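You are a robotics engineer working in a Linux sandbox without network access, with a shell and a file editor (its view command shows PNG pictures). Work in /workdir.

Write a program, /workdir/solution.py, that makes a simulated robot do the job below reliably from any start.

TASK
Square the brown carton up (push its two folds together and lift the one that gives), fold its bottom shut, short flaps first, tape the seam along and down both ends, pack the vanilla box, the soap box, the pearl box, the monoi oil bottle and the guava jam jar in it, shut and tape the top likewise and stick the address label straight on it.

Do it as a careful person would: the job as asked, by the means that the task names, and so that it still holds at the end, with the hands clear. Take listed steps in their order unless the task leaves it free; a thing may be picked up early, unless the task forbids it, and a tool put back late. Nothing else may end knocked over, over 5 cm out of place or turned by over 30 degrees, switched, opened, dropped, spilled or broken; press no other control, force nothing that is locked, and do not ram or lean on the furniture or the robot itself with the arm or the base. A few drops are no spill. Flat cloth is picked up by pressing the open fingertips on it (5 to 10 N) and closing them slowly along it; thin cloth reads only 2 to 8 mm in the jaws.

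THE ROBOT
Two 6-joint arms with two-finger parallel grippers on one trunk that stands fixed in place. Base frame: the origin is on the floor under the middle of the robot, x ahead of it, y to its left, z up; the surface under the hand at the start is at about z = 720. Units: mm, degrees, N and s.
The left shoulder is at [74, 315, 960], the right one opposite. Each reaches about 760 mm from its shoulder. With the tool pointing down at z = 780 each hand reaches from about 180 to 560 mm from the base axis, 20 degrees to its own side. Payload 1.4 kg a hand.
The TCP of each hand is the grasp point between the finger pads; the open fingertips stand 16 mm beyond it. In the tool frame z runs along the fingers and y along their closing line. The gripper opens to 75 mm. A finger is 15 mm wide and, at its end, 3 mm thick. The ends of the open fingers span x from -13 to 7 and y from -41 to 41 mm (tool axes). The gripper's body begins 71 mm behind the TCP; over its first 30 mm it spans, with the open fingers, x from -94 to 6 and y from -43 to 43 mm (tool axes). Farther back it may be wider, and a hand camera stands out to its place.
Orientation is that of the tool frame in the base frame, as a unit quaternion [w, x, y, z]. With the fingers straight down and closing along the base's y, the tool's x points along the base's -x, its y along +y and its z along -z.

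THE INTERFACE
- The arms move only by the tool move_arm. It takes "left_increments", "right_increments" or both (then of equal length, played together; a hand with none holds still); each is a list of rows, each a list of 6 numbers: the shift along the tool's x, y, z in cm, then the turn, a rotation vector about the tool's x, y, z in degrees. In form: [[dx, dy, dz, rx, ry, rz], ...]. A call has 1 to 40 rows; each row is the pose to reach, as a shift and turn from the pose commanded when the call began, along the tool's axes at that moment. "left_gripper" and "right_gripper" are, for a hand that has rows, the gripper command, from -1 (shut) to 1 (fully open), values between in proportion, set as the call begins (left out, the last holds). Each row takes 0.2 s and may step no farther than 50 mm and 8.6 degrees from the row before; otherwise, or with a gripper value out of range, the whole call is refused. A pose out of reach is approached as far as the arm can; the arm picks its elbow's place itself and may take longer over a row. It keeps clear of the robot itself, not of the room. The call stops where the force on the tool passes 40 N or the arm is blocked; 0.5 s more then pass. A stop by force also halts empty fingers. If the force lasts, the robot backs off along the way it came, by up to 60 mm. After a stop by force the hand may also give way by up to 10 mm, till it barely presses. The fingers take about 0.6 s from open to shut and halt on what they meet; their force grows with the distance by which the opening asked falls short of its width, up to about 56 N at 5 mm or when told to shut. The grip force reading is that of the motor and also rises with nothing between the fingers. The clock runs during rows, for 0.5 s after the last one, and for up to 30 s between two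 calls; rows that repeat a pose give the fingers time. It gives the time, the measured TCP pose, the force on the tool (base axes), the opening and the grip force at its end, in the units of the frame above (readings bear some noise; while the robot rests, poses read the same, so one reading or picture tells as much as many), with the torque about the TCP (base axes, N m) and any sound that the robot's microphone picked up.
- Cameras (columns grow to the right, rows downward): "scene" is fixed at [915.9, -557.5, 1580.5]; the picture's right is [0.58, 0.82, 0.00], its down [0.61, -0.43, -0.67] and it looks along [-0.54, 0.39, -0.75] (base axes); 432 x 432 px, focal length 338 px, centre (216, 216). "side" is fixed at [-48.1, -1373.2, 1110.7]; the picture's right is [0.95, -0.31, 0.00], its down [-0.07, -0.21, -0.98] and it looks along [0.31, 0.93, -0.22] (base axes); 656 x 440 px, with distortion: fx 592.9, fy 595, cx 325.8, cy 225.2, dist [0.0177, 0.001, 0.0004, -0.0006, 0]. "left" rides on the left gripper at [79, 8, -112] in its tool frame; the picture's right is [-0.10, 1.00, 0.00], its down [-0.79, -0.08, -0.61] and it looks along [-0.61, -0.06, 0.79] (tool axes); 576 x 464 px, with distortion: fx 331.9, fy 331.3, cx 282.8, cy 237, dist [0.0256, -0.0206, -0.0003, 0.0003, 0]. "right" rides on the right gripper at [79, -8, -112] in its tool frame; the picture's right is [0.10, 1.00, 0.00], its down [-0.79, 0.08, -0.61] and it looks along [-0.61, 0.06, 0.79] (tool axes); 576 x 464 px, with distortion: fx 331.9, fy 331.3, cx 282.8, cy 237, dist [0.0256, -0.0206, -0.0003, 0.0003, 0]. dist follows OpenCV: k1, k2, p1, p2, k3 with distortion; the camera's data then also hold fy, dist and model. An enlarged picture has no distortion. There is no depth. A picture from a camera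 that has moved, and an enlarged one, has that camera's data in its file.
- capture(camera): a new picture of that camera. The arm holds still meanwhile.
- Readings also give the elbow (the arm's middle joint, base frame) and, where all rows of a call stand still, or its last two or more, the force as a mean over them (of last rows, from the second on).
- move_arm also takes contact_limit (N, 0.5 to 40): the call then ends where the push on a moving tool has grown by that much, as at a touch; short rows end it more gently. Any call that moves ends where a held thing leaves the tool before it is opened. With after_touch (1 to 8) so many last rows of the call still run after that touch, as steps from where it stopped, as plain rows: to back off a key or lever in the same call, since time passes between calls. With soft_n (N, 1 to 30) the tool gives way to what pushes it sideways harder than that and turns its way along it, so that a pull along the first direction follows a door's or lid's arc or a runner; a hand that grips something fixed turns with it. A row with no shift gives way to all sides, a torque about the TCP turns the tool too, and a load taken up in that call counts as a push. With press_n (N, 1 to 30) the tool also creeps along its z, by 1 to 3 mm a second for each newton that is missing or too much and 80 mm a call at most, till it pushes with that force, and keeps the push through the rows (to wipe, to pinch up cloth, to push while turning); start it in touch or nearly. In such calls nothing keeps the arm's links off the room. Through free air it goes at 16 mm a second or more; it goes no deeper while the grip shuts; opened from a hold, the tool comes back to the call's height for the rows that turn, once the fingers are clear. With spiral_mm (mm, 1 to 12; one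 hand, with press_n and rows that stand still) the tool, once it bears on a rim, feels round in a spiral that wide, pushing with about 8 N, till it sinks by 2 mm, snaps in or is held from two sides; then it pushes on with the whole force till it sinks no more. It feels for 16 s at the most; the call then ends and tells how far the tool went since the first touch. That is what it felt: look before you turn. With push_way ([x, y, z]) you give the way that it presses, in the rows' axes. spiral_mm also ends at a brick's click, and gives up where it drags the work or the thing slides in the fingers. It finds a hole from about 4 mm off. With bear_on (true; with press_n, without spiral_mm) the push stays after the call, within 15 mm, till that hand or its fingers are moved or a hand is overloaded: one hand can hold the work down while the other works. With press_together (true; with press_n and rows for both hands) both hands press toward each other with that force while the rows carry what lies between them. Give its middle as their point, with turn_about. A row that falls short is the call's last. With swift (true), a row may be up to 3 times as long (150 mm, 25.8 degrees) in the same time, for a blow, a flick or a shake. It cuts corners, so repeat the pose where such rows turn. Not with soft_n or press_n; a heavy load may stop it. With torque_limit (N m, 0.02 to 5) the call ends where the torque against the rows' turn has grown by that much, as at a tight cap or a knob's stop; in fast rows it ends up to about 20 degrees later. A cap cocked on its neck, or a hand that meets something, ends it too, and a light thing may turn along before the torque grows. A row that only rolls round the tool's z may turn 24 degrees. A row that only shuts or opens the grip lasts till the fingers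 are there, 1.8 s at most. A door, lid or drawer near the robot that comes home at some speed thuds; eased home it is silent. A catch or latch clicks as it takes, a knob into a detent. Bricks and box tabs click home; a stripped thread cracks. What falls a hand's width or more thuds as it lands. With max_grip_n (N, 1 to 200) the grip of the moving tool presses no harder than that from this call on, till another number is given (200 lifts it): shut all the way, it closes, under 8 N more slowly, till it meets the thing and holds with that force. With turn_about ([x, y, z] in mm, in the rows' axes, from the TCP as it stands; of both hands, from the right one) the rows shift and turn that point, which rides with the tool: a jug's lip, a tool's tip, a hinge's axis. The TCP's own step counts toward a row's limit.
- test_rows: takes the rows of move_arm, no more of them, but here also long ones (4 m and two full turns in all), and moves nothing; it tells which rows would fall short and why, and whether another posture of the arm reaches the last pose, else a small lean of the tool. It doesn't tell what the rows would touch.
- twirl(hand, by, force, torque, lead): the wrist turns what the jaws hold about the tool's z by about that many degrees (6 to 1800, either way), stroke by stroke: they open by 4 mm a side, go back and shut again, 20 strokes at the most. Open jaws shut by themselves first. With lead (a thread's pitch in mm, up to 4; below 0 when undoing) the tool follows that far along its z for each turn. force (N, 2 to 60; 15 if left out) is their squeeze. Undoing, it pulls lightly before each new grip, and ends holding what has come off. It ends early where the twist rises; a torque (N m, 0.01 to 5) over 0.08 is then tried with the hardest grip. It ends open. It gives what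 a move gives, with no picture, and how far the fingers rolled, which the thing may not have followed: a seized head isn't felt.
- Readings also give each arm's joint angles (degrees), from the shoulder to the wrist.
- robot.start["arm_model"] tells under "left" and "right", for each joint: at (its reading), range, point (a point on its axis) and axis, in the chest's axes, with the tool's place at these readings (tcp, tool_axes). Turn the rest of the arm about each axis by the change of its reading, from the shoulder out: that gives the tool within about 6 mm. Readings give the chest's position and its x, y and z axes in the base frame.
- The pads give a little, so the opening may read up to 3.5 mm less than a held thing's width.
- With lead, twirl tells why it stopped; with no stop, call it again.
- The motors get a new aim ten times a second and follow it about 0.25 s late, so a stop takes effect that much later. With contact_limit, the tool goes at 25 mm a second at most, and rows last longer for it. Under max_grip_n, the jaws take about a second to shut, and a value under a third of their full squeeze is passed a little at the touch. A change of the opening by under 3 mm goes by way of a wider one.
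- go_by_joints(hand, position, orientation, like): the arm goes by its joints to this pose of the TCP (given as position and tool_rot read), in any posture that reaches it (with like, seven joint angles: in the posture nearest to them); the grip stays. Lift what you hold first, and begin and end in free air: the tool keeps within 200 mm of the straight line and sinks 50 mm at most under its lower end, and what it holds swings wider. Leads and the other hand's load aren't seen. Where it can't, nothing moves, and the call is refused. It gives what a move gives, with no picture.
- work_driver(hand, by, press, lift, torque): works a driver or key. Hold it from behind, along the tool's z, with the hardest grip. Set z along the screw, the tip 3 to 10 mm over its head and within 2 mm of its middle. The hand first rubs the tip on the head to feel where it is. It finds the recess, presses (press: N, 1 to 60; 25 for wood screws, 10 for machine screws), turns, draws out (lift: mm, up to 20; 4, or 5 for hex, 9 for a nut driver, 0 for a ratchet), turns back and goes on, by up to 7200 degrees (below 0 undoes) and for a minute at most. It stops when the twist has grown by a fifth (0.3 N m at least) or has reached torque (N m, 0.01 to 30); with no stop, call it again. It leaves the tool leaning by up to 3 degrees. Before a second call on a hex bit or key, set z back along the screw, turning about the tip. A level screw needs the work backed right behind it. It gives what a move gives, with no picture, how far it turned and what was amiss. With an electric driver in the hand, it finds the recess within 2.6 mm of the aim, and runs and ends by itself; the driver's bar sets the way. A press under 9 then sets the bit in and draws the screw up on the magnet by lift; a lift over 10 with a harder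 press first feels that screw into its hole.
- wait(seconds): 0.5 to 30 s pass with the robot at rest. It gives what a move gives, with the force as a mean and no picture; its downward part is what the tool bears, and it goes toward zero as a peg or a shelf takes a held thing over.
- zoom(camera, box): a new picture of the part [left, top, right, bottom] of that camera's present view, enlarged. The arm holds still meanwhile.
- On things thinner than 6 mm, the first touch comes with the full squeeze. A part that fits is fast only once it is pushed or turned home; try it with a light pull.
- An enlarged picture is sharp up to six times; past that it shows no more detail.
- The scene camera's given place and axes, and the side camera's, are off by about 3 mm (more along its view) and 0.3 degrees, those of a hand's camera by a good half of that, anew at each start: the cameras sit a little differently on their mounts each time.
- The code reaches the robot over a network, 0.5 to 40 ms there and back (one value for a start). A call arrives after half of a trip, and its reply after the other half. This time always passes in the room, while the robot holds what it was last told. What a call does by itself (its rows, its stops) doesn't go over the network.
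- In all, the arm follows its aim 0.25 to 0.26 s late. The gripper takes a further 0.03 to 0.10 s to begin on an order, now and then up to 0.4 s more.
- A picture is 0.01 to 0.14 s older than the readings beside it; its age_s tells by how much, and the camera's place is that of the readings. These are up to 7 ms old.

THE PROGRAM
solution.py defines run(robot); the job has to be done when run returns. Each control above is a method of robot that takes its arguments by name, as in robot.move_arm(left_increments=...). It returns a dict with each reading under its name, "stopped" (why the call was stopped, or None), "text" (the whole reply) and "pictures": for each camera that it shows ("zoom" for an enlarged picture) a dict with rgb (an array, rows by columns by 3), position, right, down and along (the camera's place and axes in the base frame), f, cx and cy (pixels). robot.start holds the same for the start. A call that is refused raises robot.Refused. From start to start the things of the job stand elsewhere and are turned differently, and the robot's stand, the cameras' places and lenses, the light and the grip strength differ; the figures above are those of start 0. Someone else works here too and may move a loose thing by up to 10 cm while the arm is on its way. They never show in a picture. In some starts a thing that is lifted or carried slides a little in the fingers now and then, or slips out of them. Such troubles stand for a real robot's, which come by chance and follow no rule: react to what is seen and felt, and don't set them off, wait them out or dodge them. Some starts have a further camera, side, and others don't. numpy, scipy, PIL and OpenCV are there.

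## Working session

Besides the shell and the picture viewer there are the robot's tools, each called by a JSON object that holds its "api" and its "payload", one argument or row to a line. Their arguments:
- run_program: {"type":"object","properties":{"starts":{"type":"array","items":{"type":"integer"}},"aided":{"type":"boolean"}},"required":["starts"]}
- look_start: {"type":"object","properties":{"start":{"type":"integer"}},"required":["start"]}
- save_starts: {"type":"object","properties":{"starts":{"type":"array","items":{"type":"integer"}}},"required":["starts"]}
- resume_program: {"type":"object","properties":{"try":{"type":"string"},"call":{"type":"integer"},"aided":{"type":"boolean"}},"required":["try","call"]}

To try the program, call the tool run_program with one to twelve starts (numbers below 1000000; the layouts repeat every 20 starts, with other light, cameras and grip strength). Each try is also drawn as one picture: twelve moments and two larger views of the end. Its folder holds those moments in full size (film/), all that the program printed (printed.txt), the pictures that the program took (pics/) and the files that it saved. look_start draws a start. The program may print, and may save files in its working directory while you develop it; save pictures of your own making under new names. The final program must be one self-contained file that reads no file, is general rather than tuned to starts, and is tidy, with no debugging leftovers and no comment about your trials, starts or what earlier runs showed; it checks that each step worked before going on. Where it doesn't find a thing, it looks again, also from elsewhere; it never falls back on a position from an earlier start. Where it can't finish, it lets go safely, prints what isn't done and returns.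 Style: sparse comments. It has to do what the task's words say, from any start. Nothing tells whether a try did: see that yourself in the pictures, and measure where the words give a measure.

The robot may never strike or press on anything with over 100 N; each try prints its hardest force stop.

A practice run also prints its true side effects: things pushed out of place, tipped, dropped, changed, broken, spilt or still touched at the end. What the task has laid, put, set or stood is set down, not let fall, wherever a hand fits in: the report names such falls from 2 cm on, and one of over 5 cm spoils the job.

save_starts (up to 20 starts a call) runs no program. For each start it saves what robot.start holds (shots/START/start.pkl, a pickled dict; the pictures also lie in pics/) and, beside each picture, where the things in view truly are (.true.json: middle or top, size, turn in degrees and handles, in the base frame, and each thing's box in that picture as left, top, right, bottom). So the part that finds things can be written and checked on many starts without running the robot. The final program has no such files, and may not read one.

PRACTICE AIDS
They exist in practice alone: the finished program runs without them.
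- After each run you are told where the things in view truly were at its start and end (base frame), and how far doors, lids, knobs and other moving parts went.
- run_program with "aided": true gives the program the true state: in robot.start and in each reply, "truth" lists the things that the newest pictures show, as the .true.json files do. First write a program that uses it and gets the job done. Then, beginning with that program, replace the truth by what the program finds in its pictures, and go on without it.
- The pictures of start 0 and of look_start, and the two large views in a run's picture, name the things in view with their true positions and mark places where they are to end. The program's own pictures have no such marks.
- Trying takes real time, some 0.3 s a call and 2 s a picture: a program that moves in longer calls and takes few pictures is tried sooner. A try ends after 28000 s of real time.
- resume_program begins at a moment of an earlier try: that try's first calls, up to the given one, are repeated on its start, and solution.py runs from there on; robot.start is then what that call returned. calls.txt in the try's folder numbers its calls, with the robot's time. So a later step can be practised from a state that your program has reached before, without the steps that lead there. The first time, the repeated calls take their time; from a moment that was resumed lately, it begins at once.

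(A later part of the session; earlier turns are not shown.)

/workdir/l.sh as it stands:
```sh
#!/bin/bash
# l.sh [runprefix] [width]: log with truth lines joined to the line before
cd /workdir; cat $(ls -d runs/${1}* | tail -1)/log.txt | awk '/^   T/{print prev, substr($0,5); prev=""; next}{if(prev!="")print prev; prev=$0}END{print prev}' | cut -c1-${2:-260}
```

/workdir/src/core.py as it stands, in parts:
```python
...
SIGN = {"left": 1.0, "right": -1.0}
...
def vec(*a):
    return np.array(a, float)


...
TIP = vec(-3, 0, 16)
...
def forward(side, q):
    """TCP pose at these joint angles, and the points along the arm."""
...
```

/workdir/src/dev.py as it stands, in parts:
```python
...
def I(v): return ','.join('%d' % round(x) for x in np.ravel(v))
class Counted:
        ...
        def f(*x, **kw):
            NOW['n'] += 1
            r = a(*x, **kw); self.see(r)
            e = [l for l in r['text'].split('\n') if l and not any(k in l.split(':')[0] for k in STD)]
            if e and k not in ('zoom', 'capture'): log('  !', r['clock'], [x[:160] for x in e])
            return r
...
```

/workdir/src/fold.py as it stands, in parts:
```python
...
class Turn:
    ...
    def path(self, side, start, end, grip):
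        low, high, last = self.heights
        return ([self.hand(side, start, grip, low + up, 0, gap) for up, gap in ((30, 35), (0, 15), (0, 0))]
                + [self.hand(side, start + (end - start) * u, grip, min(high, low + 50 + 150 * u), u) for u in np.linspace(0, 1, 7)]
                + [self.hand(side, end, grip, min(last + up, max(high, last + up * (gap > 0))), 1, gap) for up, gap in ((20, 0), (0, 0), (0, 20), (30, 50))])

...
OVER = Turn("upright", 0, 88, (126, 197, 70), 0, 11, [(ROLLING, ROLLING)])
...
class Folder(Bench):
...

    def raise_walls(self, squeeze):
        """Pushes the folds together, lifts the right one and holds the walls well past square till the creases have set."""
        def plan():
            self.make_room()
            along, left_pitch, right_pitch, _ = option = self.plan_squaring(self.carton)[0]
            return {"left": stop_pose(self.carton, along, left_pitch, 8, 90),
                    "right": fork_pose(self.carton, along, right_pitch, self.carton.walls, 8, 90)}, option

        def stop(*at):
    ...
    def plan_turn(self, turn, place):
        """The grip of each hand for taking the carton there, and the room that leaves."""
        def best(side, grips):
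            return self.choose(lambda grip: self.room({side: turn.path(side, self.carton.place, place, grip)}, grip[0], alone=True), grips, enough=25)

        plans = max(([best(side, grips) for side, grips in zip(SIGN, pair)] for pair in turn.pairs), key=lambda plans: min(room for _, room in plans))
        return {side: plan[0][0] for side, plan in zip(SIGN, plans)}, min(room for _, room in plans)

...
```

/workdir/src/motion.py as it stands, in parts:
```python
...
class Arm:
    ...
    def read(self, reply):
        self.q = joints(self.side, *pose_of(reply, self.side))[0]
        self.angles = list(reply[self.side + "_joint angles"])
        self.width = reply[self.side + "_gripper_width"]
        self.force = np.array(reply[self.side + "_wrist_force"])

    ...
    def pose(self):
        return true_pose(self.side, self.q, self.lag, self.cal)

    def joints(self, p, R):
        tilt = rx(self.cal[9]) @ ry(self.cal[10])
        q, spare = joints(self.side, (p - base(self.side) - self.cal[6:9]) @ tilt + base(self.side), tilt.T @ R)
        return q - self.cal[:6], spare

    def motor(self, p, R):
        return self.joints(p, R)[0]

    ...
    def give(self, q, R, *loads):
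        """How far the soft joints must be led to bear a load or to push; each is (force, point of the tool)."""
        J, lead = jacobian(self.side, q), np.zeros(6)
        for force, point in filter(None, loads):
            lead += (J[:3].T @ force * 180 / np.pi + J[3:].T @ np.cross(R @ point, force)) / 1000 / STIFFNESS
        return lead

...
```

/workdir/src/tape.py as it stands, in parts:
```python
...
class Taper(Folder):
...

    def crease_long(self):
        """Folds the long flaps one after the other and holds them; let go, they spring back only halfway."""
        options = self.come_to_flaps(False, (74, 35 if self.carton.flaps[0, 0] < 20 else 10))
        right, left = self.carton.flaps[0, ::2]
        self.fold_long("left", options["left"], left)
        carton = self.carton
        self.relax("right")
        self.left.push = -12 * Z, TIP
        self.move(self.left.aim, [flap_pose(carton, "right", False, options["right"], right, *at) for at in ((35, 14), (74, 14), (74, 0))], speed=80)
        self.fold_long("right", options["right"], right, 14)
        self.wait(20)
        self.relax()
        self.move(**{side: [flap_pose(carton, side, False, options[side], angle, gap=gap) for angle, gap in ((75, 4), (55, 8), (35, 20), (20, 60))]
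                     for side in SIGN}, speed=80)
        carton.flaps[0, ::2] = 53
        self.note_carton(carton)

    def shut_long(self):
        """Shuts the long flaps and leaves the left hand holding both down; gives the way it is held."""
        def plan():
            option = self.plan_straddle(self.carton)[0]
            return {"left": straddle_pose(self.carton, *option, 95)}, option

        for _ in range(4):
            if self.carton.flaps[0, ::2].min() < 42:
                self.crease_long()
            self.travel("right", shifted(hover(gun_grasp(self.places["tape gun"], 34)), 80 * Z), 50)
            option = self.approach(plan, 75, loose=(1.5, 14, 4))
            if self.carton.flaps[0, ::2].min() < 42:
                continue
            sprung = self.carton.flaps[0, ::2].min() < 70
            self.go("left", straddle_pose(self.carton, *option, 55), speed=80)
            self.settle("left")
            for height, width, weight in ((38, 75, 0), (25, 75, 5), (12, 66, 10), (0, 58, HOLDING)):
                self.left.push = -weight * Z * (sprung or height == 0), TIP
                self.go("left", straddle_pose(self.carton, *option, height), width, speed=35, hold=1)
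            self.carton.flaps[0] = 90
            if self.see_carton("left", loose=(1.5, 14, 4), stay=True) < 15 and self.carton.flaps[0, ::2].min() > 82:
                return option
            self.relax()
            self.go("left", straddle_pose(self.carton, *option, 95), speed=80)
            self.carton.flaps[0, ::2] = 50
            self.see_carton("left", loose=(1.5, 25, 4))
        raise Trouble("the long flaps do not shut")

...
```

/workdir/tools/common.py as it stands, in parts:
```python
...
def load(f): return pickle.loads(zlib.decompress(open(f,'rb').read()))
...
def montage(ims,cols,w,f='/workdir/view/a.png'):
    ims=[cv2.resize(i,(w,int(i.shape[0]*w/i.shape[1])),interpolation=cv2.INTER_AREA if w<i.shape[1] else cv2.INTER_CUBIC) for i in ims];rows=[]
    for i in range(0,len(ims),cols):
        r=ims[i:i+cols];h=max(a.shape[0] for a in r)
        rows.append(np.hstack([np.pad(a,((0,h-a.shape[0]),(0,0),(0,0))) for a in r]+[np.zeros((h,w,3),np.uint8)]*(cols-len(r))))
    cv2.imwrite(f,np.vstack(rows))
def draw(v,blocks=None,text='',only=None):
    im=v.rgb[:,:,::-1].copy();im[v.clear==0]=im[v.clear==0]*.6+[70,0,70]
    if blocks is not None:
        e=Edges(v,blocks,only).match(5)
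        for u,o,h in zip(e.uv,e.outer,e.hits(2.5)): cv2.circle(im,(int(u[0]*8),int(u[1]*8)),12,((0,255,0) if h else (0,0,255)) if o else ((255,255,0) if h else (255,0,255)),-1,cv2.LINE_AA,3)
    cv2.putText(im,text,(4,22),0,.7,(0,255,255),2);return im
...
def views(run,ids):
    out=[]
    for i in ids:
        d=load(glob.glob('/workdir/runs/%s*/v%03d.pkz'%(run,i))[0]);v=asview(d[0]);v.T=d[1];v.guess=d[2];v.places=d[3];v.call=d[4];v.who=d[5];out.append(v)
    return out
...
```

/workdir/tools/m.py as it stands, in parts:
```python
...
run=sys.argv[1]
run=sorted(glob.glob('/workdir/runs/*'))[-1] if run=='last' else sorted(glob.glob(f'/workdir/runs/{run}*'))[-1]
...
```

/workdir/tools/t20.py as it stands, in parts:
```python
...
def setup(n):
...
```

```bash
cd /workdir; ./l.sh 059_start4 190 | grep -v 'fit_carton\|settle' | awk '/== 4 to_tap/,/xxx/' | sed 's/seal\///; s/shut_long/sl/; s/crease_long/cl/; s/come_to_flaps/ctf/' | grep -v 'travel\|plan_roller' | cut -c1-170 | head -150
```

```text
== 4 to_taping
  choose to_taping/bring ['434', '-110', '5'] 21
  choose to_taping/bring/step_toward ['1', '0', '0'] 5
  choose bring/drag/approach/plan/plan_drag ['right', '2', '0', '30', '0'] 49
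  SAW v45 legs [417.2  -8.7  93.1] w92 0,94,-2,94 6,1,-3,-3 off 1 
m150 t318 to_taping/bring/drag r e-2,1,-4 F2,2,3 w49 
m153 t321 to_taping/bring/drag r e1,1,-1 F2,1,2 w49 
  grip right 3.0
m155 t329 to_taping/bring/drag r e-1,1,-3 F-2,-2,-3 w3 brow=427,-16,876,-175,93 lbf=92 rbf=92
m156 t330 to_taping/bring/drag r e3,3,-1 F1,2,1 w3 brow=432,-16,861,-175,90 fbf=0
m158 t333 to_taping/bring/drag r e2,-1,-1 F-3,-3,-4 w49 
  SAW v47 legs [ 435.8 -104.6    5.3] w92 1,91,1,91 6,0,0,-1 off 6 
== ck05 call 160 t333 cpu 3 23:56:18
== 5 seal
  choose _to_flaps/approach/plan/plan_flaps ['0', '0', '0'] 112
  choose _to_flaps/approach/plan/plan_flaps ['0', '0', '0'] 92
  SAW v50 legs [ 435.9 -103.6    5.6] w92 0,90,-1,91 1,0,0,0 off 1 
m166 t342 hut_long/cl/ctf l e2,2,0 F0,1,1 w0 r e-1,-2,-2 F2,0,1 w0 
m169 t345 hut_long/cl/ctf l e-2,0,-2 F-2,2,-2 w0 r e-2,2,-2 F4,-1,1 w0 
m170 t346 al/sl/cl/fold_long l e1,-12,3 F-1,6,0 w0 r e-4,9,-2 F1,-6,-1 w0 brow=435,-12,867,-177,92 bbf=6 fbf=15
m171 t347 al/sl/cl/fold_long l e0,-8,4 F-1,6,2 w0 r e-4,9,-2 F1,-5,0 w0 
m172 t347 al/sl/cl/fold_long l e-2,-3,-1 F-1,6,1 w0 r e-4,9,-2 F3,-5,1 w0 brow=436,-15,861,-177,90 btf=2 fbf=25
m173 t348 al/sl/cl/fold_long l e-2,-3,0 F-1,5,4 w0 r e-4,9,-2 F0,-4,1 w0 fbf=36
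m174 t350 al/sl/cl/fold_long l e-3,-7,1 F0,3,5 w0 r e-4,8,-2 F0,-4,0 w0 fbf=52
m175 t351 al/sl/cl/fold_long l e-3,-8,-1 F1,0,5 w0 r e-4,8,-2 F0,-1,-1 w0 bbf=3 fbf=70
m176 t352 al/sl/cl/fold_long l e-3,-8,-3 F1,-1,5 w0 r e-3,7,-2 F-2,0,-2 w0 brow=435,-9,861,-177,90 bbf=1 fbf=89 ftf=4
m177 t353 sl/cl 
m178 t354 al/sl/cl/fold_long l e-6,-4,-9 F-1,3,14 w0 r e-4,8,-4 F2,-5,1 w0 brow=435,-5,861,-177,90 bbf=12 ftf=6
m179 t355 al/sl/cl/fold_long l e-7,-3,-9 F0,3,16 w0 r e-4,5,-3 F2,-6,2 w0 bbf=18
m180 t356 al/sl/cl/fold_long l e-7,-2,-9 F-1,2,15 w0 r e-4,3,-2 F2,-6,4 w0 brow=435,-2,861,-177,90 bbf=26 ftf=8
m181 t357 al/sl/cl/fold_long l e-7,-1,-9 F-1,3,16 w0 r e-4,3,0 F0,-4,5 w0 bbf=39
m182 t358 al/sl/cl/fold_long l e-7,-1,-9 F-1,2,15 w0 r e-4,6,0 F1,-5,5 w0 bbf=54
m183 t359 al/sl/cl/fold_long l e-7,-1,-9 F1,0,12 w0 r e-3,7,-3 F0,-1,5 w0 bbf=73
m184 t360 al/sl/cl/fold_long l e-6,-2,-9 F-1,0,14 w0 r e-2,6,-3 F0,0,6 w0 bbf=90
m186 t384 sl/cl l e-2,-2,-2 F2,-1,2 w0 r e0,2,0 F-4,1,-3 w0 brow=437,-6,861,-177,90 bbf=53 fbf=53 ftf=2
  choose ach/plan/plan_straddle/plan_beside ['0', '55', '-76'] 25
  SAW v52 legs [437.5 -92.8   3.4] w92 53,89,53,92 1,0,3,0 off 4 
m191 t393 sl l e-1,-2,-4 F0,-4,1 w75 
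m194 t396 sl l e3,0,2 F1,-2,1 w75 
m195 t397 sl l e-1,2,-2 F0,-1,4 w75 bbf=65 btf=0 fbf=62
m196 t398 sl l e-7,7,-11 F0,0,8 w66 bbf=88 fbf=82
m197 t399 sl l e-6,3,-6 F0,-1,15 w58 bbf=90 fbf=89
  SAW v54 legs [437.1 -94.8   3.3] w92 86,97,87,97 1,0,1,-1 off 2 
  choose tape/fetch_gun/plan_slant ['28'] 20
  find tape gun [ 526.1 -422.3   11.2] 0.51 v[55]
m202 t404 tape/fetch_gun/pick r e0,0,0 F-4,1,0 w50 
m203 t405 tape/fetch_gun/pick r e0,1,-1 F-1,0,2 w50 
  grip right 22.0
m205 t408 tape/fetch_gun/pick r e1,-1,-4 F1,0,-6 w22 blue=525,-422,785,10,1
m206 t410 tape/fetch_gun/pick r e0,0,-4 F2,-1,-5 w22 blue=524,-421,845,10,1
  see_gun 0.20 -34,16,40 0,-3,0
m211 t424 tape/fetch_gun/put r e-3,1,1 F1,1,-3 w22 blue=515,-420,765,10,3
m213 t426 tape/fetch_gun/put/lower r e1,-1,7 F-2,1,6 w21 blue=520,-421,750,10,2
m215 t429 tape/fetch_gun/put r e3,1,-4 F3,-2,-1 w49 
  choose tape/fetch_gun/plan_slant ['28'] 20
  find tape gun [ 519.1 -421.7   11.7] 0.46 v[58]
m218 t432 tape/fetch_gun/pick r e0,0,-1 F-2,0,1 w49 
m220 t434 tape/fetch_gun/pick r e-1,1,1 F1,0,2 w49 
  grip right 21.7
m224 t438 tape/fetch_gun/pick r e-2,-2,-6 F2,0,-7 w21 blue=519,-422,784,11,1
m225 t439 tape/fetch_gun/pick r e1,-3,-6 F0,0,-6 w21 blue=523,-423,845,11,0
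  see_gun 0.19 -37,18,42 0,-3,0
m230 t453 tape/fetch_gun/put r e-1,1,0 F1,0,-2 w21 blue=517,-423,766,10,3
m231 t455 tape/fetch_gun/put/lower r e-11,1,5 F-2,0,7 w21 blue=509,-422,749,9,1
m233 t458 tape/fetch_gun/put r e0,2,-4 F3,-1,-2 w50 
  choose tape/fetch_gun/plan_slant ['28'] 20
  find tape gun [ 510.5 -423.    10.8] 0.51 v[61]
m236 t461 tape/fetch_gun/pick r e-3,-1,-2 F-2,1,0 w50 
m239 t463 tape/fetch_gun/pick r e-4,4,-1 F0,0,0 w50 
  grip right 22.0
m243 t468 tape/fetch_gun/pick r e-1,0,0 F0,0,-6 w22 blue=509,-421,792,10,1
m244 t469 tape/fetch_gun/pick r e0,0,-3 F0,0,-6 w22 blue=509,-421,850,10,1
  see_gun 0.19 -39,14,36 0,-3,0
m249 t483 tape/fetch_gun/put r e0,-2,-1 F0,0,-3 w22 blue=516,-421,760,10,2
m252 t486 tape/fetch_gun/put/lower r e-6,0,10 F-4,1,10 w22 blue=511,-418,750,9,1
  ! 486.9 ['stopped in row 1 (right hand): the force on the tool passed its limit at 40 N (the readings are from after the stop); the commanded pose is now the measured o
m255 t489 tape/fetch_gun/put r e2,2,-4 F2,-1,-1 w38 
  choose tape/fetch_gun/plan_slant ['28'] 20
  find tape gun [ 511.8 -419.3   10.8] 0.50 v[64]
m258 t492 tape/fetch_gun/pick r e0,-1,0 F-2,0,0 w49 
m259 t493 tape/fetch_gun/pick r e0,-1,-1 F0,-1,2 w49 
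  grip right 21.7
m263 t497 tape/fetch_gun/pick r e-3,1,-5 F-2,1,-5 w21 blue=508,-418,786,10,1
m264 t498 tape/fetch_gun/pick r e-2,0,-4 F0,1,-6 w21 blue=509,-419,846,10,1
  see_gun 0.19 -33,18,41 0,-3,0
m269 t512 tape/fetch_gun/put r e1,-1,0 F0,0,-3 w21 blue=521,-422,766,10,3
m272 t515 tape/fetch_gun/put/lower r e-9,-4,5 F-4,2,8 w21 blue=512,-425,750,9,1
m274 t519 tape/fetch_gun/put r e1,-1,-1 F2,-2,-2 w49 
  choose tape/fetch_gun/plan_slant ['28'] 20
  find tape gun [ 513.2 -426.1   10.4] 0.51 v[67]
m277 t521 tape/fetch_gun/pick r e1,-1,-1 F1,0,1 w49 
m280 t524 tape/fetch_gun/pick r e-3,-1,0 F0,0,2 w49 
  grip right 22.0
m284 t528 tape/fetch_gun/pick r e-3,3,-4 F-1,0,-6 w21 blue=516,-422,789,10,0
m285 t529 tape/fetch_gun/pick r e-2,4,-4 F-1,0,-7 w21 blue=516,-421,849,10,0
  see_gun 0.20 -48,12,37 1,-3,0
m289 t536 tape/roll blue=589,-77,1094,-13,86
m292 t540 tape/roll blue=596,-76,1023,-17,87
  ! 541.9 ['heard: rip']
m293 t541 tape/roll blue=594,-76,1027,-14,88
  ! 543.4 ['heard: rip']
m294 t543 tape/roll blue=583,-80,1061,-12,87
m295 t546 tape/roll blue=529,-78,1084,-8,87 fbf=90
  ! 547.3 ['heard: rip']
m296 t547 tape/roll blue=529,-78,1080,-9,87
  ! 549.0 ['heard: rip']
m297 t549 tape/roll blue=470,-81,1081,-6,88
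m298 t551 tape l e-2,5,-6 F0,-2,1 w58 
  ! 558.3 ['heard: rip, rip, rip']
m300 t558 tape/roll blue=334,-91,1080,1,88
  choose tape/plan_pin/plan_beside ['-90', '46'] 11
m302 t563 tape l e-5,-17,-4 F0,0,5 w0 brow=437,-10,861,-177,90
  ! 565.9 ['heard: rip']
m303 t565 tape/roll blue=290,-96,1078,1,87
m304 t566 tape/roll blue=289,-98,1062,-5,86
m305 t567 tape/roll blue=293,-99,1055,-8,85
m306 t571 tape/roll blue=218,-100,1057,5,88
m307 t572 tape/roll blue=238,-104,1068,2,86
m308 t574 tape/roll blue=231,-109,1041,1,87
m309 t577 tape/roll blue=304,-92,1068,2,86
  ! 580.3 ['heard: snap, rip']
m310 t580 tape/roll blue=239,-95,1119,3,88
m311 t581 tape l e-13,-10,-19 F-5,2,-1 w0 
  ! 589.5 ['heard: snap']
m313 t590 tape/put r e3,-1,0 F1,-1,-2 w21 blue=516,-418,758,11,2
m316 t593 tape/put/lower r e2,-3,11 F-3,2,7 w21 blue=518,-420,751,10,2
m318 t597 tape/put r e2,0,2 F3,-1,-2 w49 
  SAW v70 legs [437.1 -96.8   3.4] w92 87,94,86,100 1,0,0,-1 off 4 
  tape_share (-1, np.float64(0.0))
  tape_share (0, np.float64(1.0))
  tape_share (1, np.float64(0.8333333333333334))
  choose ach/plan/plan_straddle/plan_beside ['0', '55', '-76'] 25
  SAW v74 legs [437.9 -94.7   3.5] w93 89,85,84,91 1,1,1,0 off 2 
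m329 t619 sl l e-10,1,-22 F0,-2,2 w75 
m332 t622 sl l e0,3,-2 F1,-3,0 w75 
m333 t623 sl l e-1,5,-2 F1,-2,0 w75 
m334 t624 sl l e-4,5,-3 F1,-2,0 w66 
m335 t625 sl l e-12,3,-7 F0,0,15 w57 
  SAW v76 legs [437.1 -96.5   3.3] w92 86,90,87,38 1,0,0,-1 off 2 
  choose tape/fetch_gun/plan_slant ['34'] 19
  find tape gun [ 520.9 -420.2   11.2] 0.48 v[77]
m340 t632 tape/fetch_gun/pick r e0,-1,-3 F-1,1,0 w49 
m343 t634 tape/fetch_gun/pick r e1,-1,5 F0,0,2 w49 
  grip right 22.3
m346 t638 tape/fetch_gun/pick r e0,2,-5 F0,0,-5 w22 blue=515,-419,782,11,1
m347 t639 tape/fetch_gun/pick r e1,2,-3 F0,1,-6 w22 blue=515,-419,843,11,1
  see_gun 0.21 -27,16,41 0,3,0
m351 t646 tape/roll blue=585,-98,1090,7,93
m354 t650 tape/roll blue=593,-100,1017,17,94
  ! 651.6 ['heard: rip']
```

```bash
cd /workdir; ./l.sh 059_start4 190 | grep -v 'fit_carton\|settle' | awk '/m354 t650/,/xxx/' | sed 's/seal\///; s/turn_over\/turn_carton/tc/' | grep -v 'travel\|plan_roller' | cut -c1-150 | head -62; echo ======; ./l.sh 059_start5 190 | grep -v 'settle' | awk '/== 1 square/,/xxx/' | sed 's/square\///; s/raise_walls/rw/' | cut -c1-150 | grep -v travel| head -70
```

```text
m354 t650 tape/roll blue=593,-100,1017,17,94
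  ! 651.6 ['heard: rip']
m355 t651 tape/roll 
  ! 653.2 ['heard: rip']
m356 t653 tape/roll blue=581,-104,1052,13,94 brow=434,-9,864,-177,90
m357 t655 tape/roll blue=530,-83,1080,-7,88 brow=437,-9,861,-177,90
  ! 656.9 ['heard: rip']
m358 t656 tape/roll 
  ! 658.6 ['heard: rip']
m359 t658 tape/roll blue=472,-84,1081,-3,88
m360 t660 tape l e6,7,2 F0,-4,1 w57 
  ! 667.9 ['heard: rip, rip, rip']
m362 t667 tape/roll blue=337,-95,1078,3,89
  choose tape/plan_pin/plan_beside ['-90', '46'] 11
m364 t674 tape l e-5,-11,-3 F0,0,4 w0 
  ! 676.3 ['heard: rip']
m365 t676 tape/roll blue=296,-100,1077,2,88
m366 t677 tape/roll blue=284,-102,1076,2,88
m367 t678 tape/roll 
m368 t681 tape/roll blue=224,-105,1042,5,88
  ! 682.6 ['heard: rip']
m369 t682 tape/roll blue=227,-105,1043,5,87
m370 t684 tape/roll blue=219,-110,1001,3,87
  ! 686.8 ['heard: rip, snap']
m371 t686 tape/roll blue=271,-99,1020,2,87
m372 t690 tape/roll blue=242,-101,1105,1,87
m373 t691 tape l e-11,-10,-23 F-5,3,-3 w0 
m375 t699 tape/put r e1,0,-1 F2,-1,-4 w21 blue=518,-421,760,10,2
m378 t702 tape/put/lower r e1,-4,9 F-4,1,8 w21 blue=520,-422,751,10,2
m380 t706 tape/put r e-3,0,-3 F3,-2,-1 w49 
  SAW v80 legs [437.  -94.6   3.4] w92 87,88,84,94 1,0,1,-1 off 3 
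  tape_share (-1, np.float64(1.0))
  tape_share (0, np.float64(1.0))
  tape_share (1, np.float64(0.8333333333333334))
== ck06 call 386 t716 cpu 32 00:05:40
== 6 turn_over
  choose urn_over/turn_carton/approach/plan ['434', '-40', '0'] 14
  SAW v85 legs [436.7 -94.4   3.5] w92 87,87,84,94 1,0,1,5 off 0 
m392 t728 tc/follow l e-12,8,-15 F-1,1,2 w0 r e-2,0,-6 F1,-2,0 w0 
m395 t731 tc/follow l e0,-1,0 F-2,2,1 w0 r e3,-2,4 F1,-1,-1 w0 
m396 t732 tc/follow l e-1,-5,1 F-1,12,2 w0 r e1,1,4 F3,-12,-1 w0 
  ! 734.6 ['stopped in row 5 (left hand): the arm was blocked (hand on something outside); the commanded pose is now the measured one']
m397 t734 tc/follow l e0,0,0 F-2,1,-1 w0 r e0,0,0 F0,0,0 w0 brow=397,-11,861,-164,90 ftf=2
m398 t739 tc/follow l e5,-4,10 F-1,12,0 w0 r e-8,3,-2 F-4,-11,1 w0 brow=420,23,914,178,96
m399 t745 tc/follow l e17,-20,103 F3,10,16 w0 r e-21,14,-3 F-2,-6,-1 w0 brow=436,25,945,-171,110 btf=5 ltf=2
m400 t747 tc/follow l e27,-17,115 F4,12,18 w0 r e-17,16,13 F-2,-7,2 w0 brow=448,29,940,-172,108
m401 t748 tc/follow l e2,-10,9 F0,0,-1 w0 r e-7,8,-4 F1,1,-1 w0 brow=460,45,844,-83,92 btf=1 rbf=90
Traceback (most recent call last):
  File "solution.py", line 2327, in play
    name(g) if callable(name) else getattr(g, name)(*args)
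                                   ~~~~~~~~~~~~~~~~^^^^^^^
  File "solution.py", line 2157, in turn_over
    self.see_carton(loose=(1.5, 8, 1))
    ~~~~~~~~~~~~~~~^^^^^^^^^^^^^^^^^^^
  File "solution.py", line 2291, in new
    r = old(self, *a, **k); after(self, r, a, k); return r
  File "solution.py", line 1244, in see_carton
    raise Trouble("the carton is not to be found")
sol.Trouble: the carton is not to be found

======
== 1 square
  choose roach/plan/make_room/plan_squaring ['0', '0', '0', '110'] 21
  choose roach/plan/make_room/plan_squaring ['0', '0', '0', '110'] 21
  choose _walls/approach/plan/plan_squaring ['0', '0', '0', '110'] 21
  fit_carton share 0.99 doubt 0.4
  SAW v28 lying [423.3  65.7   1. ] w3 0,0,0,0 0,0,0,0 off 2 
m56 t98 rw 
m59 t101 rw 
m60 t101 rw 
m61 t102 rw 
m62 t104 rw brow=421,33,722,-88,0
m63 t105 rw 
m64 t106 rw 
m65 t107 rw/lift 
m66 t108 rw/lift 
m67 t110 rw/lift 
m68 t112 rw/lift 
m69 t114 rw/lift 
m70 t115 rw/lift 
m71 t118 rw/lift 
m72 t119 rw/lift 
m73 t121 rw l e1,-1,-5 F0,0,-1 w0 
m75 t124 rw/lift r e-1,-9,-19 F2,0,0 w24 
m76 t126 rw/lift r e1,-10,-9 F-3,0,0 w24 
m77 t128 rw/lift r e0,-10,-7 F-2,-1,0 w24 
m79 t161 rw r e0,0,1 F-1,0,-2 w24 
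  fit_carton share 0.18 doubt 5.8
  fit_carton share 0.50 doubt 0.4
  fit_carton share 0.69 doubt 0.4
  SAW v29 lying [ 425.4 -127.8    2.6] w84 1,0,13,1 1,-3,-3,3 off 63 
== ck02 call 81 t164 cpu 3 23:52:29
== 2 stand_up
  choose stand_up/turn_carton/approach/plan ['398', '0', '10'] 16
  fit_carton share 0.56 doubt 0.6
  fit_carton share 0.34 doubt 1.1
  fit_carton share 0.56 doubt 0.6
  fit_carton share 0.41 doubt 0.4
  fit_carton share 0.12 doubt 1.6
  fit_carton share 0.45 doubt 0.6
  fit_carton share 0.43 doubt 0.4
  fit_carton share 0.09 doubt 2.5
  fit_carton share 0.46 doubt 0.5
  fit_carton share 0.36 doubt 0.4
  fit_carton share 0.08 doubt 0.8
  fit_carton share 0.47 doubt 0.5
lay
    name(g) if callable(name) else getattr(g, name)(*args)
                                   ~~~~~~~~~~~~~~~~^^^^^^^
  File "solution.py", line 1610, in stand_up
    self.turn_carton(FLIP, self.short_room, self.edge_range(390, 100), (0, 30, -30, 60, -60), (0, 10, -10))
    ~~~~~~~~~~~~~~~~^^^^^^^^^^^^^^^^^^^^^^^^^^^^^^^^^^^^^^^^^^^^^^^^^^^^^^^^^^^^^^^^^^^^^^^^^^^^^^^^^^^^^^^
  File "solution.py", line 1594, in turn_carton
    place, grips = self.approach(plan, widths)
                   ~~~~~~~~~~~~~^^^^^^^^^^^^^^
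  File "solution.py", line 1253, in approach
    if self.see_carton(*goals, **options) < 18:
       ~~~~~~~~~~~~~~~^^^^^^^^^^^^^^^^^^^
  File "solution.py", line 2291, in new
    r = old(self, *a, **k); after(self, r, a, k); return r
  File "solution.py", line 1244, in see_carton
    raise Trouble("the carton is not to be found")
sol.Trouble: the carton is not to be found
```

```bash
cd /workdir; cat >> tools/t21.py <<'E'
def restore(run,k):
    import types
    sys.modules['sol']=M=types.ModuleType('sol')
    for n in ('Arm','Carton','View'):setattr(M,n,globals()[n])
    st,now,T=load('/workdir/runs/%s/ck%02d.pkz'%(run,k));h=setup(int(run.split('start')[1])%20);h.__dict__.update(st);h.T=T
    for s,a in h.arm.items():h.robot.pose[s]=a.told
    return h
E
cat > /tmp/a.py <<'E'
exec(open('tools/t21.py').read())
g=restore('059_start4',6)
grips,room=g.plan_turn(OVER,vec(434,-40,0));print(grips,room)
for side,s in SIGN.items():
    arm=g.arm[side]
    for p in OVER.path(side,g.carton.place,vec(434,-40,0),grips[side]):
        q=arm.motor(*p);d=arm.give(q,p[1],(-s*11*Y,TIP));c=forward(side,q+d)[:2];print(side[0],I(p[0]),'q',I(q),'dq',I(d),'lead',I(c[0]-p[0]),'qcmd back',I(joints(side,*c)[0]))
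E
OMP_NUM_THREADS=1 python3 /tmp/a.py;  python3 tools/m.py 059_start4 'film/*' 3 520 '-3:'
```

```text
{'left': (0, 55, (55, 0), (-79, 71)), 'right': (0, 55, (55, 0), (-55, 95))} 20.208755068767786
l 423,43,879 q 34,14,151,-61,69,-54 dq 3,0,-1,-3,-8,1 lead -40,-44,56 qcmd back 36,13,150,-64,61,-54
l 424,23,849 q 37,24,149,-69,72,-53 dq 3,0,-2,-3,-8,1 lead -41,-46,59 qcmd back 40,24,147,-73,64,-52
l 425,8,849 q 39,25,147,-68,74,-52 dq 3,0,-2,-3,-8,1 lead -42,-47,61 qcmd back 42,25,145,-72,66,-52
l 425,8,899 q 39,12,145,-54,74,-52 dq 3,0,-1,-3,-8,1 lead -43,-45,59 qcmd back 42,12,143,-57,66,-52
l 425,17,921 q 33,6,136,-33,66,-24 dq 3,0,-1,-4,-7,1 lead -37,-43,57 qcmd back 36,6,135,-37,58,-23
l 425,25,922 q 27,9,128,-20,57,2 dq 3,0,-1,-4,-6,1 lead -30,-39,52 qcmd back 30,9,127,-24,51,3
l 426,34,924 q 22,14,121,-9,50,26 dq 3,0,-1,-3,-5,1 lead -26,-34,44 qcmd back 25,14,120,-13,45,28
l 427,42,926 q 18,19,115,1,45,50 dq 3,0,-1,-3,-4,1 lead -23,-30,37 qcmd back 20,19,115,-2,40,51
l 430,51,927 q 15,23,112,11,40,72 dq 3,0,-1,-2,-4,1 lead -22,-27,31 qcmd back 17,23,111,8,37,73
l 433,59,929 q 12,25,110,21,37,94 dq 3,0,0,-2,-4,0 lead -21,-25,28 qcmd back 15,25,109,20,33,95
l 433,59,822 q 13,41,115,0,37,95 dq 3,0,-1,-2,-4,0 lead -20,-26,29 qcmd back 15,41,114,-1,34,95
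l 433,59,802 q 13,44,115,-3,37,95 dq 3,0,-1,-2,-4,0 lead -20,-26,29 qcmd back 16,44,114,-5,34,95
l 433,79,802 q 10,44,114,1,37,90 dq 3,0,0,-1,-4,0 lead -19,-25,27 qcmd back 12,44,114,0,33,90
l 433,109,832 q 5,39,113,14,36,82 dq 3,0,0,-1,-4,0 lead -19,-24,23 qcmd back 8,39,113,13,31,82
r 438,-232,879 q -10,14,137,-10,25,-70 dq 3,0,0,2,-8,1 lead -26,34,9 qcmd back -7,14,138,-8,17,-70
r 437,-212,849 q -7,20,142,-26,28,-64 dq 3,0,0,1,-8,1 lead -27,34,10 qcmd back -4,20,142,-25,20,-63
r 436,-197,849 q -4,20,143,-31,30,-60 dq 3,0,0,1,-8,1 lead -26,33,10 qcmd back -1,20,143,-31,22,-59
r 436,-197,899 q -4,9,140,-17,30,-60 dq 3,0,0,1,-8,1 lead -26,33,11 qcmd back -1,9,140,-17,22,-59
r 434,-188,921 q -3,9,127,4,32,-34 dq 3,0,0,0,-8,1 lead -24,32,14 qcmd back 0,9,127,4,24,-32
r 432,-178,922 q -2,16,117,16,33,-8 dq 3,0,0,0,-7,1 lead -21,29,17 qcmd back 1,16,117,16,26,-7
r 431,-168,925 q -2,22,109,26,34,18 dq 3,0,0,0,-6,1 lead -16,27,17 qcmd back 1,22,109,26,28,19
r 432,-158,927 q -2,27,105,34,35,43 dq 3,0,0,0,-5,1 lead -12,25,16 qcmd back 1,27,105,34,30,44
r 433,-149,928 q -1,29,104,40,35,70 dq 3,0,0,0,-5,0 lead -10,23,13 qcmd back 2,29,104,40,31,71
r 434,-139,929 q 0,29,104,46,36,98 dq 3,0,0,0,-5,0 lead -9,22,12 qcmd back 3,29,104,46,31,98
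r 434,-139,822 q 0,44,109,26,36,98 dq 3,0,0,0,-5,0 lead -9,22,12 qcmd back 3,44,109,26,31,98
r 434,-139,802 q 0,48,109,23,36,98 dq 3,0,0,0,-5,0 lead -9,22,12 qcmd back 3,48,109,23,31,98
r 434,-159,802 q -3,49,107,29,36,93 dq 3,0,0,1,-5,0 lead -9,22,10 qcmd back 0,49,107,29,31,93
r 434,-189,832 q -8,46,104,42,36,85 dq 3,0,0,1,-4,0 lead -8,22,9 qcmd back -5,46,104,43,32,85
/workdir/runs/059_start4 3 (325, 1560, 3)
```

```bash
cd /workdir; cat > /tmp/a.py <<'E'
exec(open('tools/common.py').read())
ims=[]
for run in ('059_start4','059_start0'):
    V=[v for v in views(run,sorted(int(f[-7:-4]) for f in glob.glob('runs/%s/v*.pkz'%run))) if 'see_gun' in v.who]
    print(run,[(v.name,v.call) for v in V])
    for v in V[-2:]: ims.append(draw(v))
montage(ims,2,640)
E
OMP_NUM_THREADS=1 python3 /tmp/a.py
```

```text
059_start4 [('left', 208), ('scene', 209), ('left', 227), ('scene', 228), ('left', 246), ('scene', 247), ('left', 266), ('scene', 267), ('left', 287), ('scene', 288), ('left', 349), ('scene', 350)]
059_start0 [('left', 184), ('scene', 185)]
```

View /workdir/view/a.png

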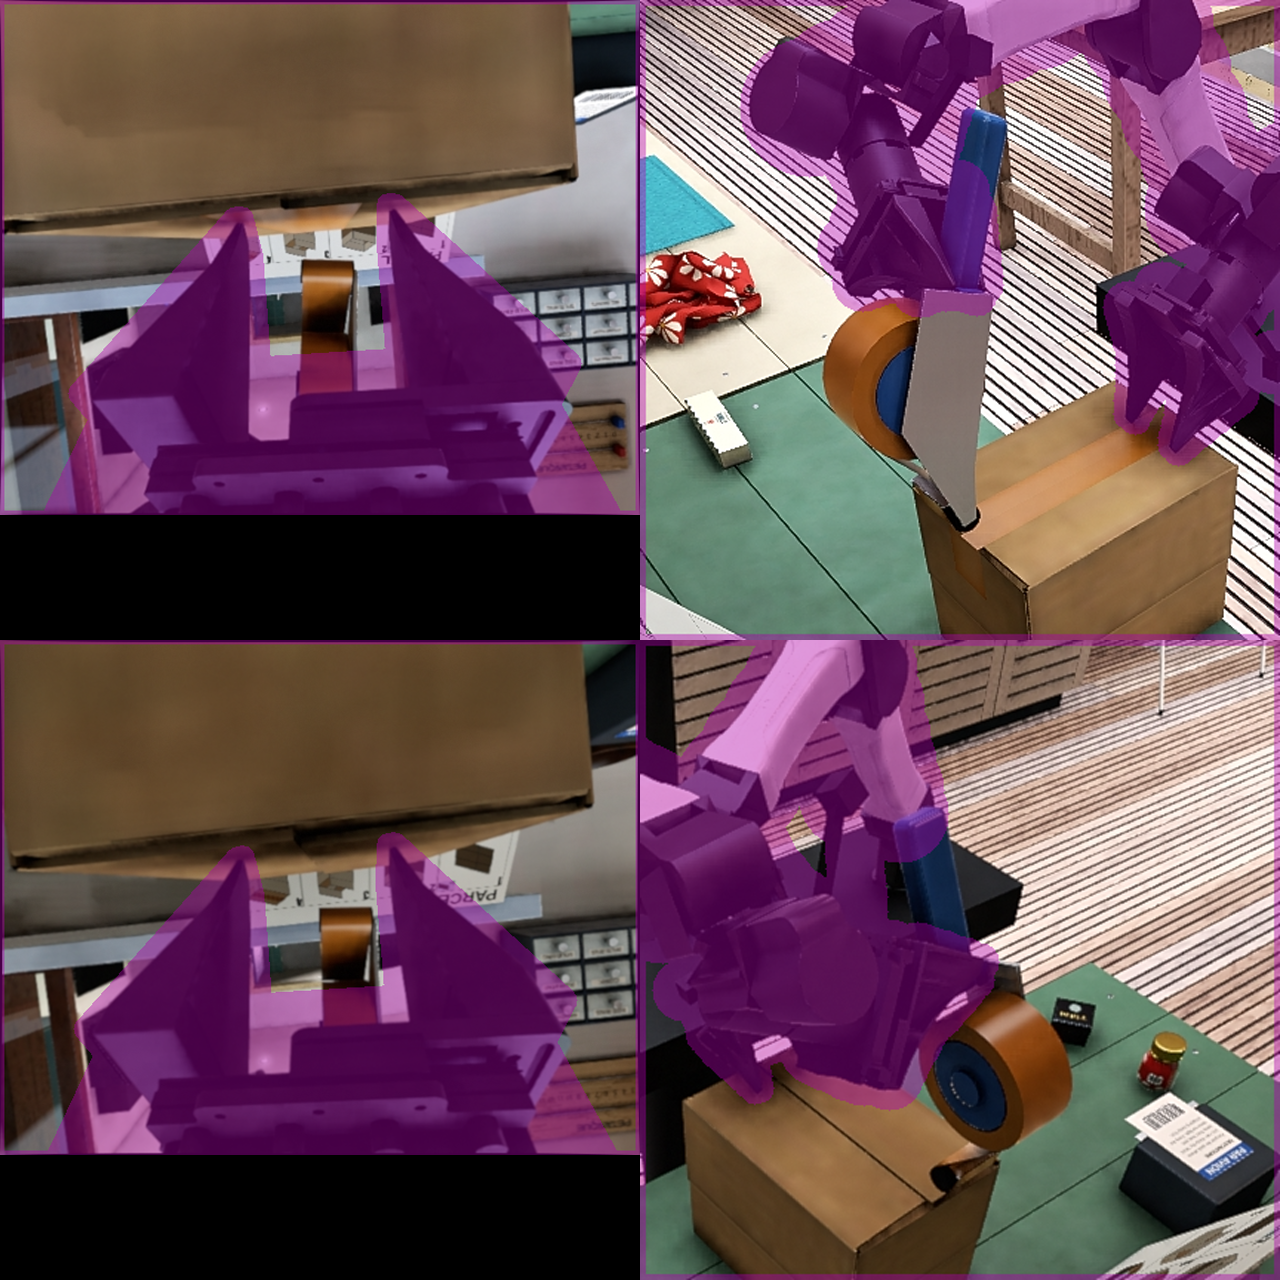

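```bash
cd /workdir; for r in 029 030 031 032 033 035 051; do echo $r $(ls runs/${r}_*/pics 2>/dev/null | grep -c 'right.png'); done; ls runs/051*/pics | grep png | head -30 | tr '\n' ' '; ls runs/032*/pics | grep png | tr '\n' ' '; ls old old/src1 2>/dev/null | tr '\n' ' '
```

```text
029 0
030 0
031 1
032 0
033 0
035 0
051 7
203_left.png 206_right.png 223_right.png 241_right.png 256_right.png 273_right.png 291_right.png 310_right.png 163_zoom.png 164_zoom.png 168_zoom.png 169_zoom.png 175_zoom.png 176_zoom.png 179_zoom.png 180_zoom.png old: common.py src1  old/src1: body.py cal_dev.py core.py dev.py exp.py flaps.py flip.py gun.py motion.py sq.py tape.py 
```

```bash
cd /workdir; for r in runs/059_start[0345] runs/057*; do echo $r; awk '/fit_carton/{s=s" "$3} /SAW/{print $3,$4 s; s=""}' $r/log.txt | awk '{printf "%s:", substr($1,1,3); for(i=3;i<=NF;i++) printf "%s%s",$i,(i<NF?"/":" ")}'; echo; done
```

```text
runs/059_start0
lyi:0.94 lyi:0.95 lyi:0.93 lyi:0.93/0.93 lyi:0.81 leg:0.88 leg:0.85 leg:0.86/0.85 leg:0.92 leg:0.93 leg:0.91 leg:0.89/0.90 leg:0.64/0.66/0.68 leg:0.94/0.93 leg:0.86 upr:0.91 upr:0.92 upr:0.88 upr:0.89 upr:0.88 upr:0.87 upr:0.88 upr:0.81 upr:0.89 upr:0.85 upr:0.86 upr:0.76 upr:0.82 upr:0.77/0.78 upr:0.88 upr:0.78 upr:0.80 upr:0.28/0.25/0.44/0.35/0.54/0.80 upr:0.81/0.81 upr:0.77 upr:0.82/0.81 upr:0.80/0.80 upr:0.79/0.79 upr:0.82/0.81 upr:0.80/0.81 upr:0.80/0.81 upr:0.80/0.80 upr:0.77/0.78 upr:0.80/0.79 
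runs/059_start3
lyi:0.98 lyi:0.99 lyi:0.99 lyi:0.46/0.52/0.41/0.29/0.34/0.91 lyi:0.96/0.96 lyi:0.99/0.98 lyi:0.93 leg:0.23/0.39/0.64 
runs/059_start4
lyi:0.94 lyi:0.94 lyi:0.99 lyi:0.32/0.41/0.92 lyi:0.92/0.91 lyi:0.99/0.97 lyi:0.91 leg:0.92 leg:0.89 leg:0.94/0.94 leg:0.96 leg:0.92 leg:0.97 leg:0.97/0.97 leg:0.72/0.72 leg:0.97/0.99 leg:0.95/0.96 leg:0.65/0.65/0.75 leg:0.92/0.99 leg:0.80 
runs/059_start5
lyi:0.99 lyi:0.98 lyi:0.99 lyi:0.18/0.50/0.69 
runs/057_start0
leg:0.92/0.91 leg:0.79 upr:0.91 upr:0.92 upr:0.90 upr:0.80 upr:0.86 upr:0.85 upr:0.90 upr:0.87 upr:0.87 upr:0.85 upr:0.89 upr:0.85 upr:0.83 upr:0.83/0.84 upr:0.87 upr:0.91 upr:0.89 upr:0.83/0.83 upr:0.68/0.69/0.78 upr:0.81/0.81 upr:0.85/0.85 upr:0.73/0.81 upr:0.81/0.82 upr:0.85/0.85 upr:0.73/0.83 upr:0.82/0.82 upr:0.86/0.86 upr:0.72/0.81 upr:0.79/0.80 
```

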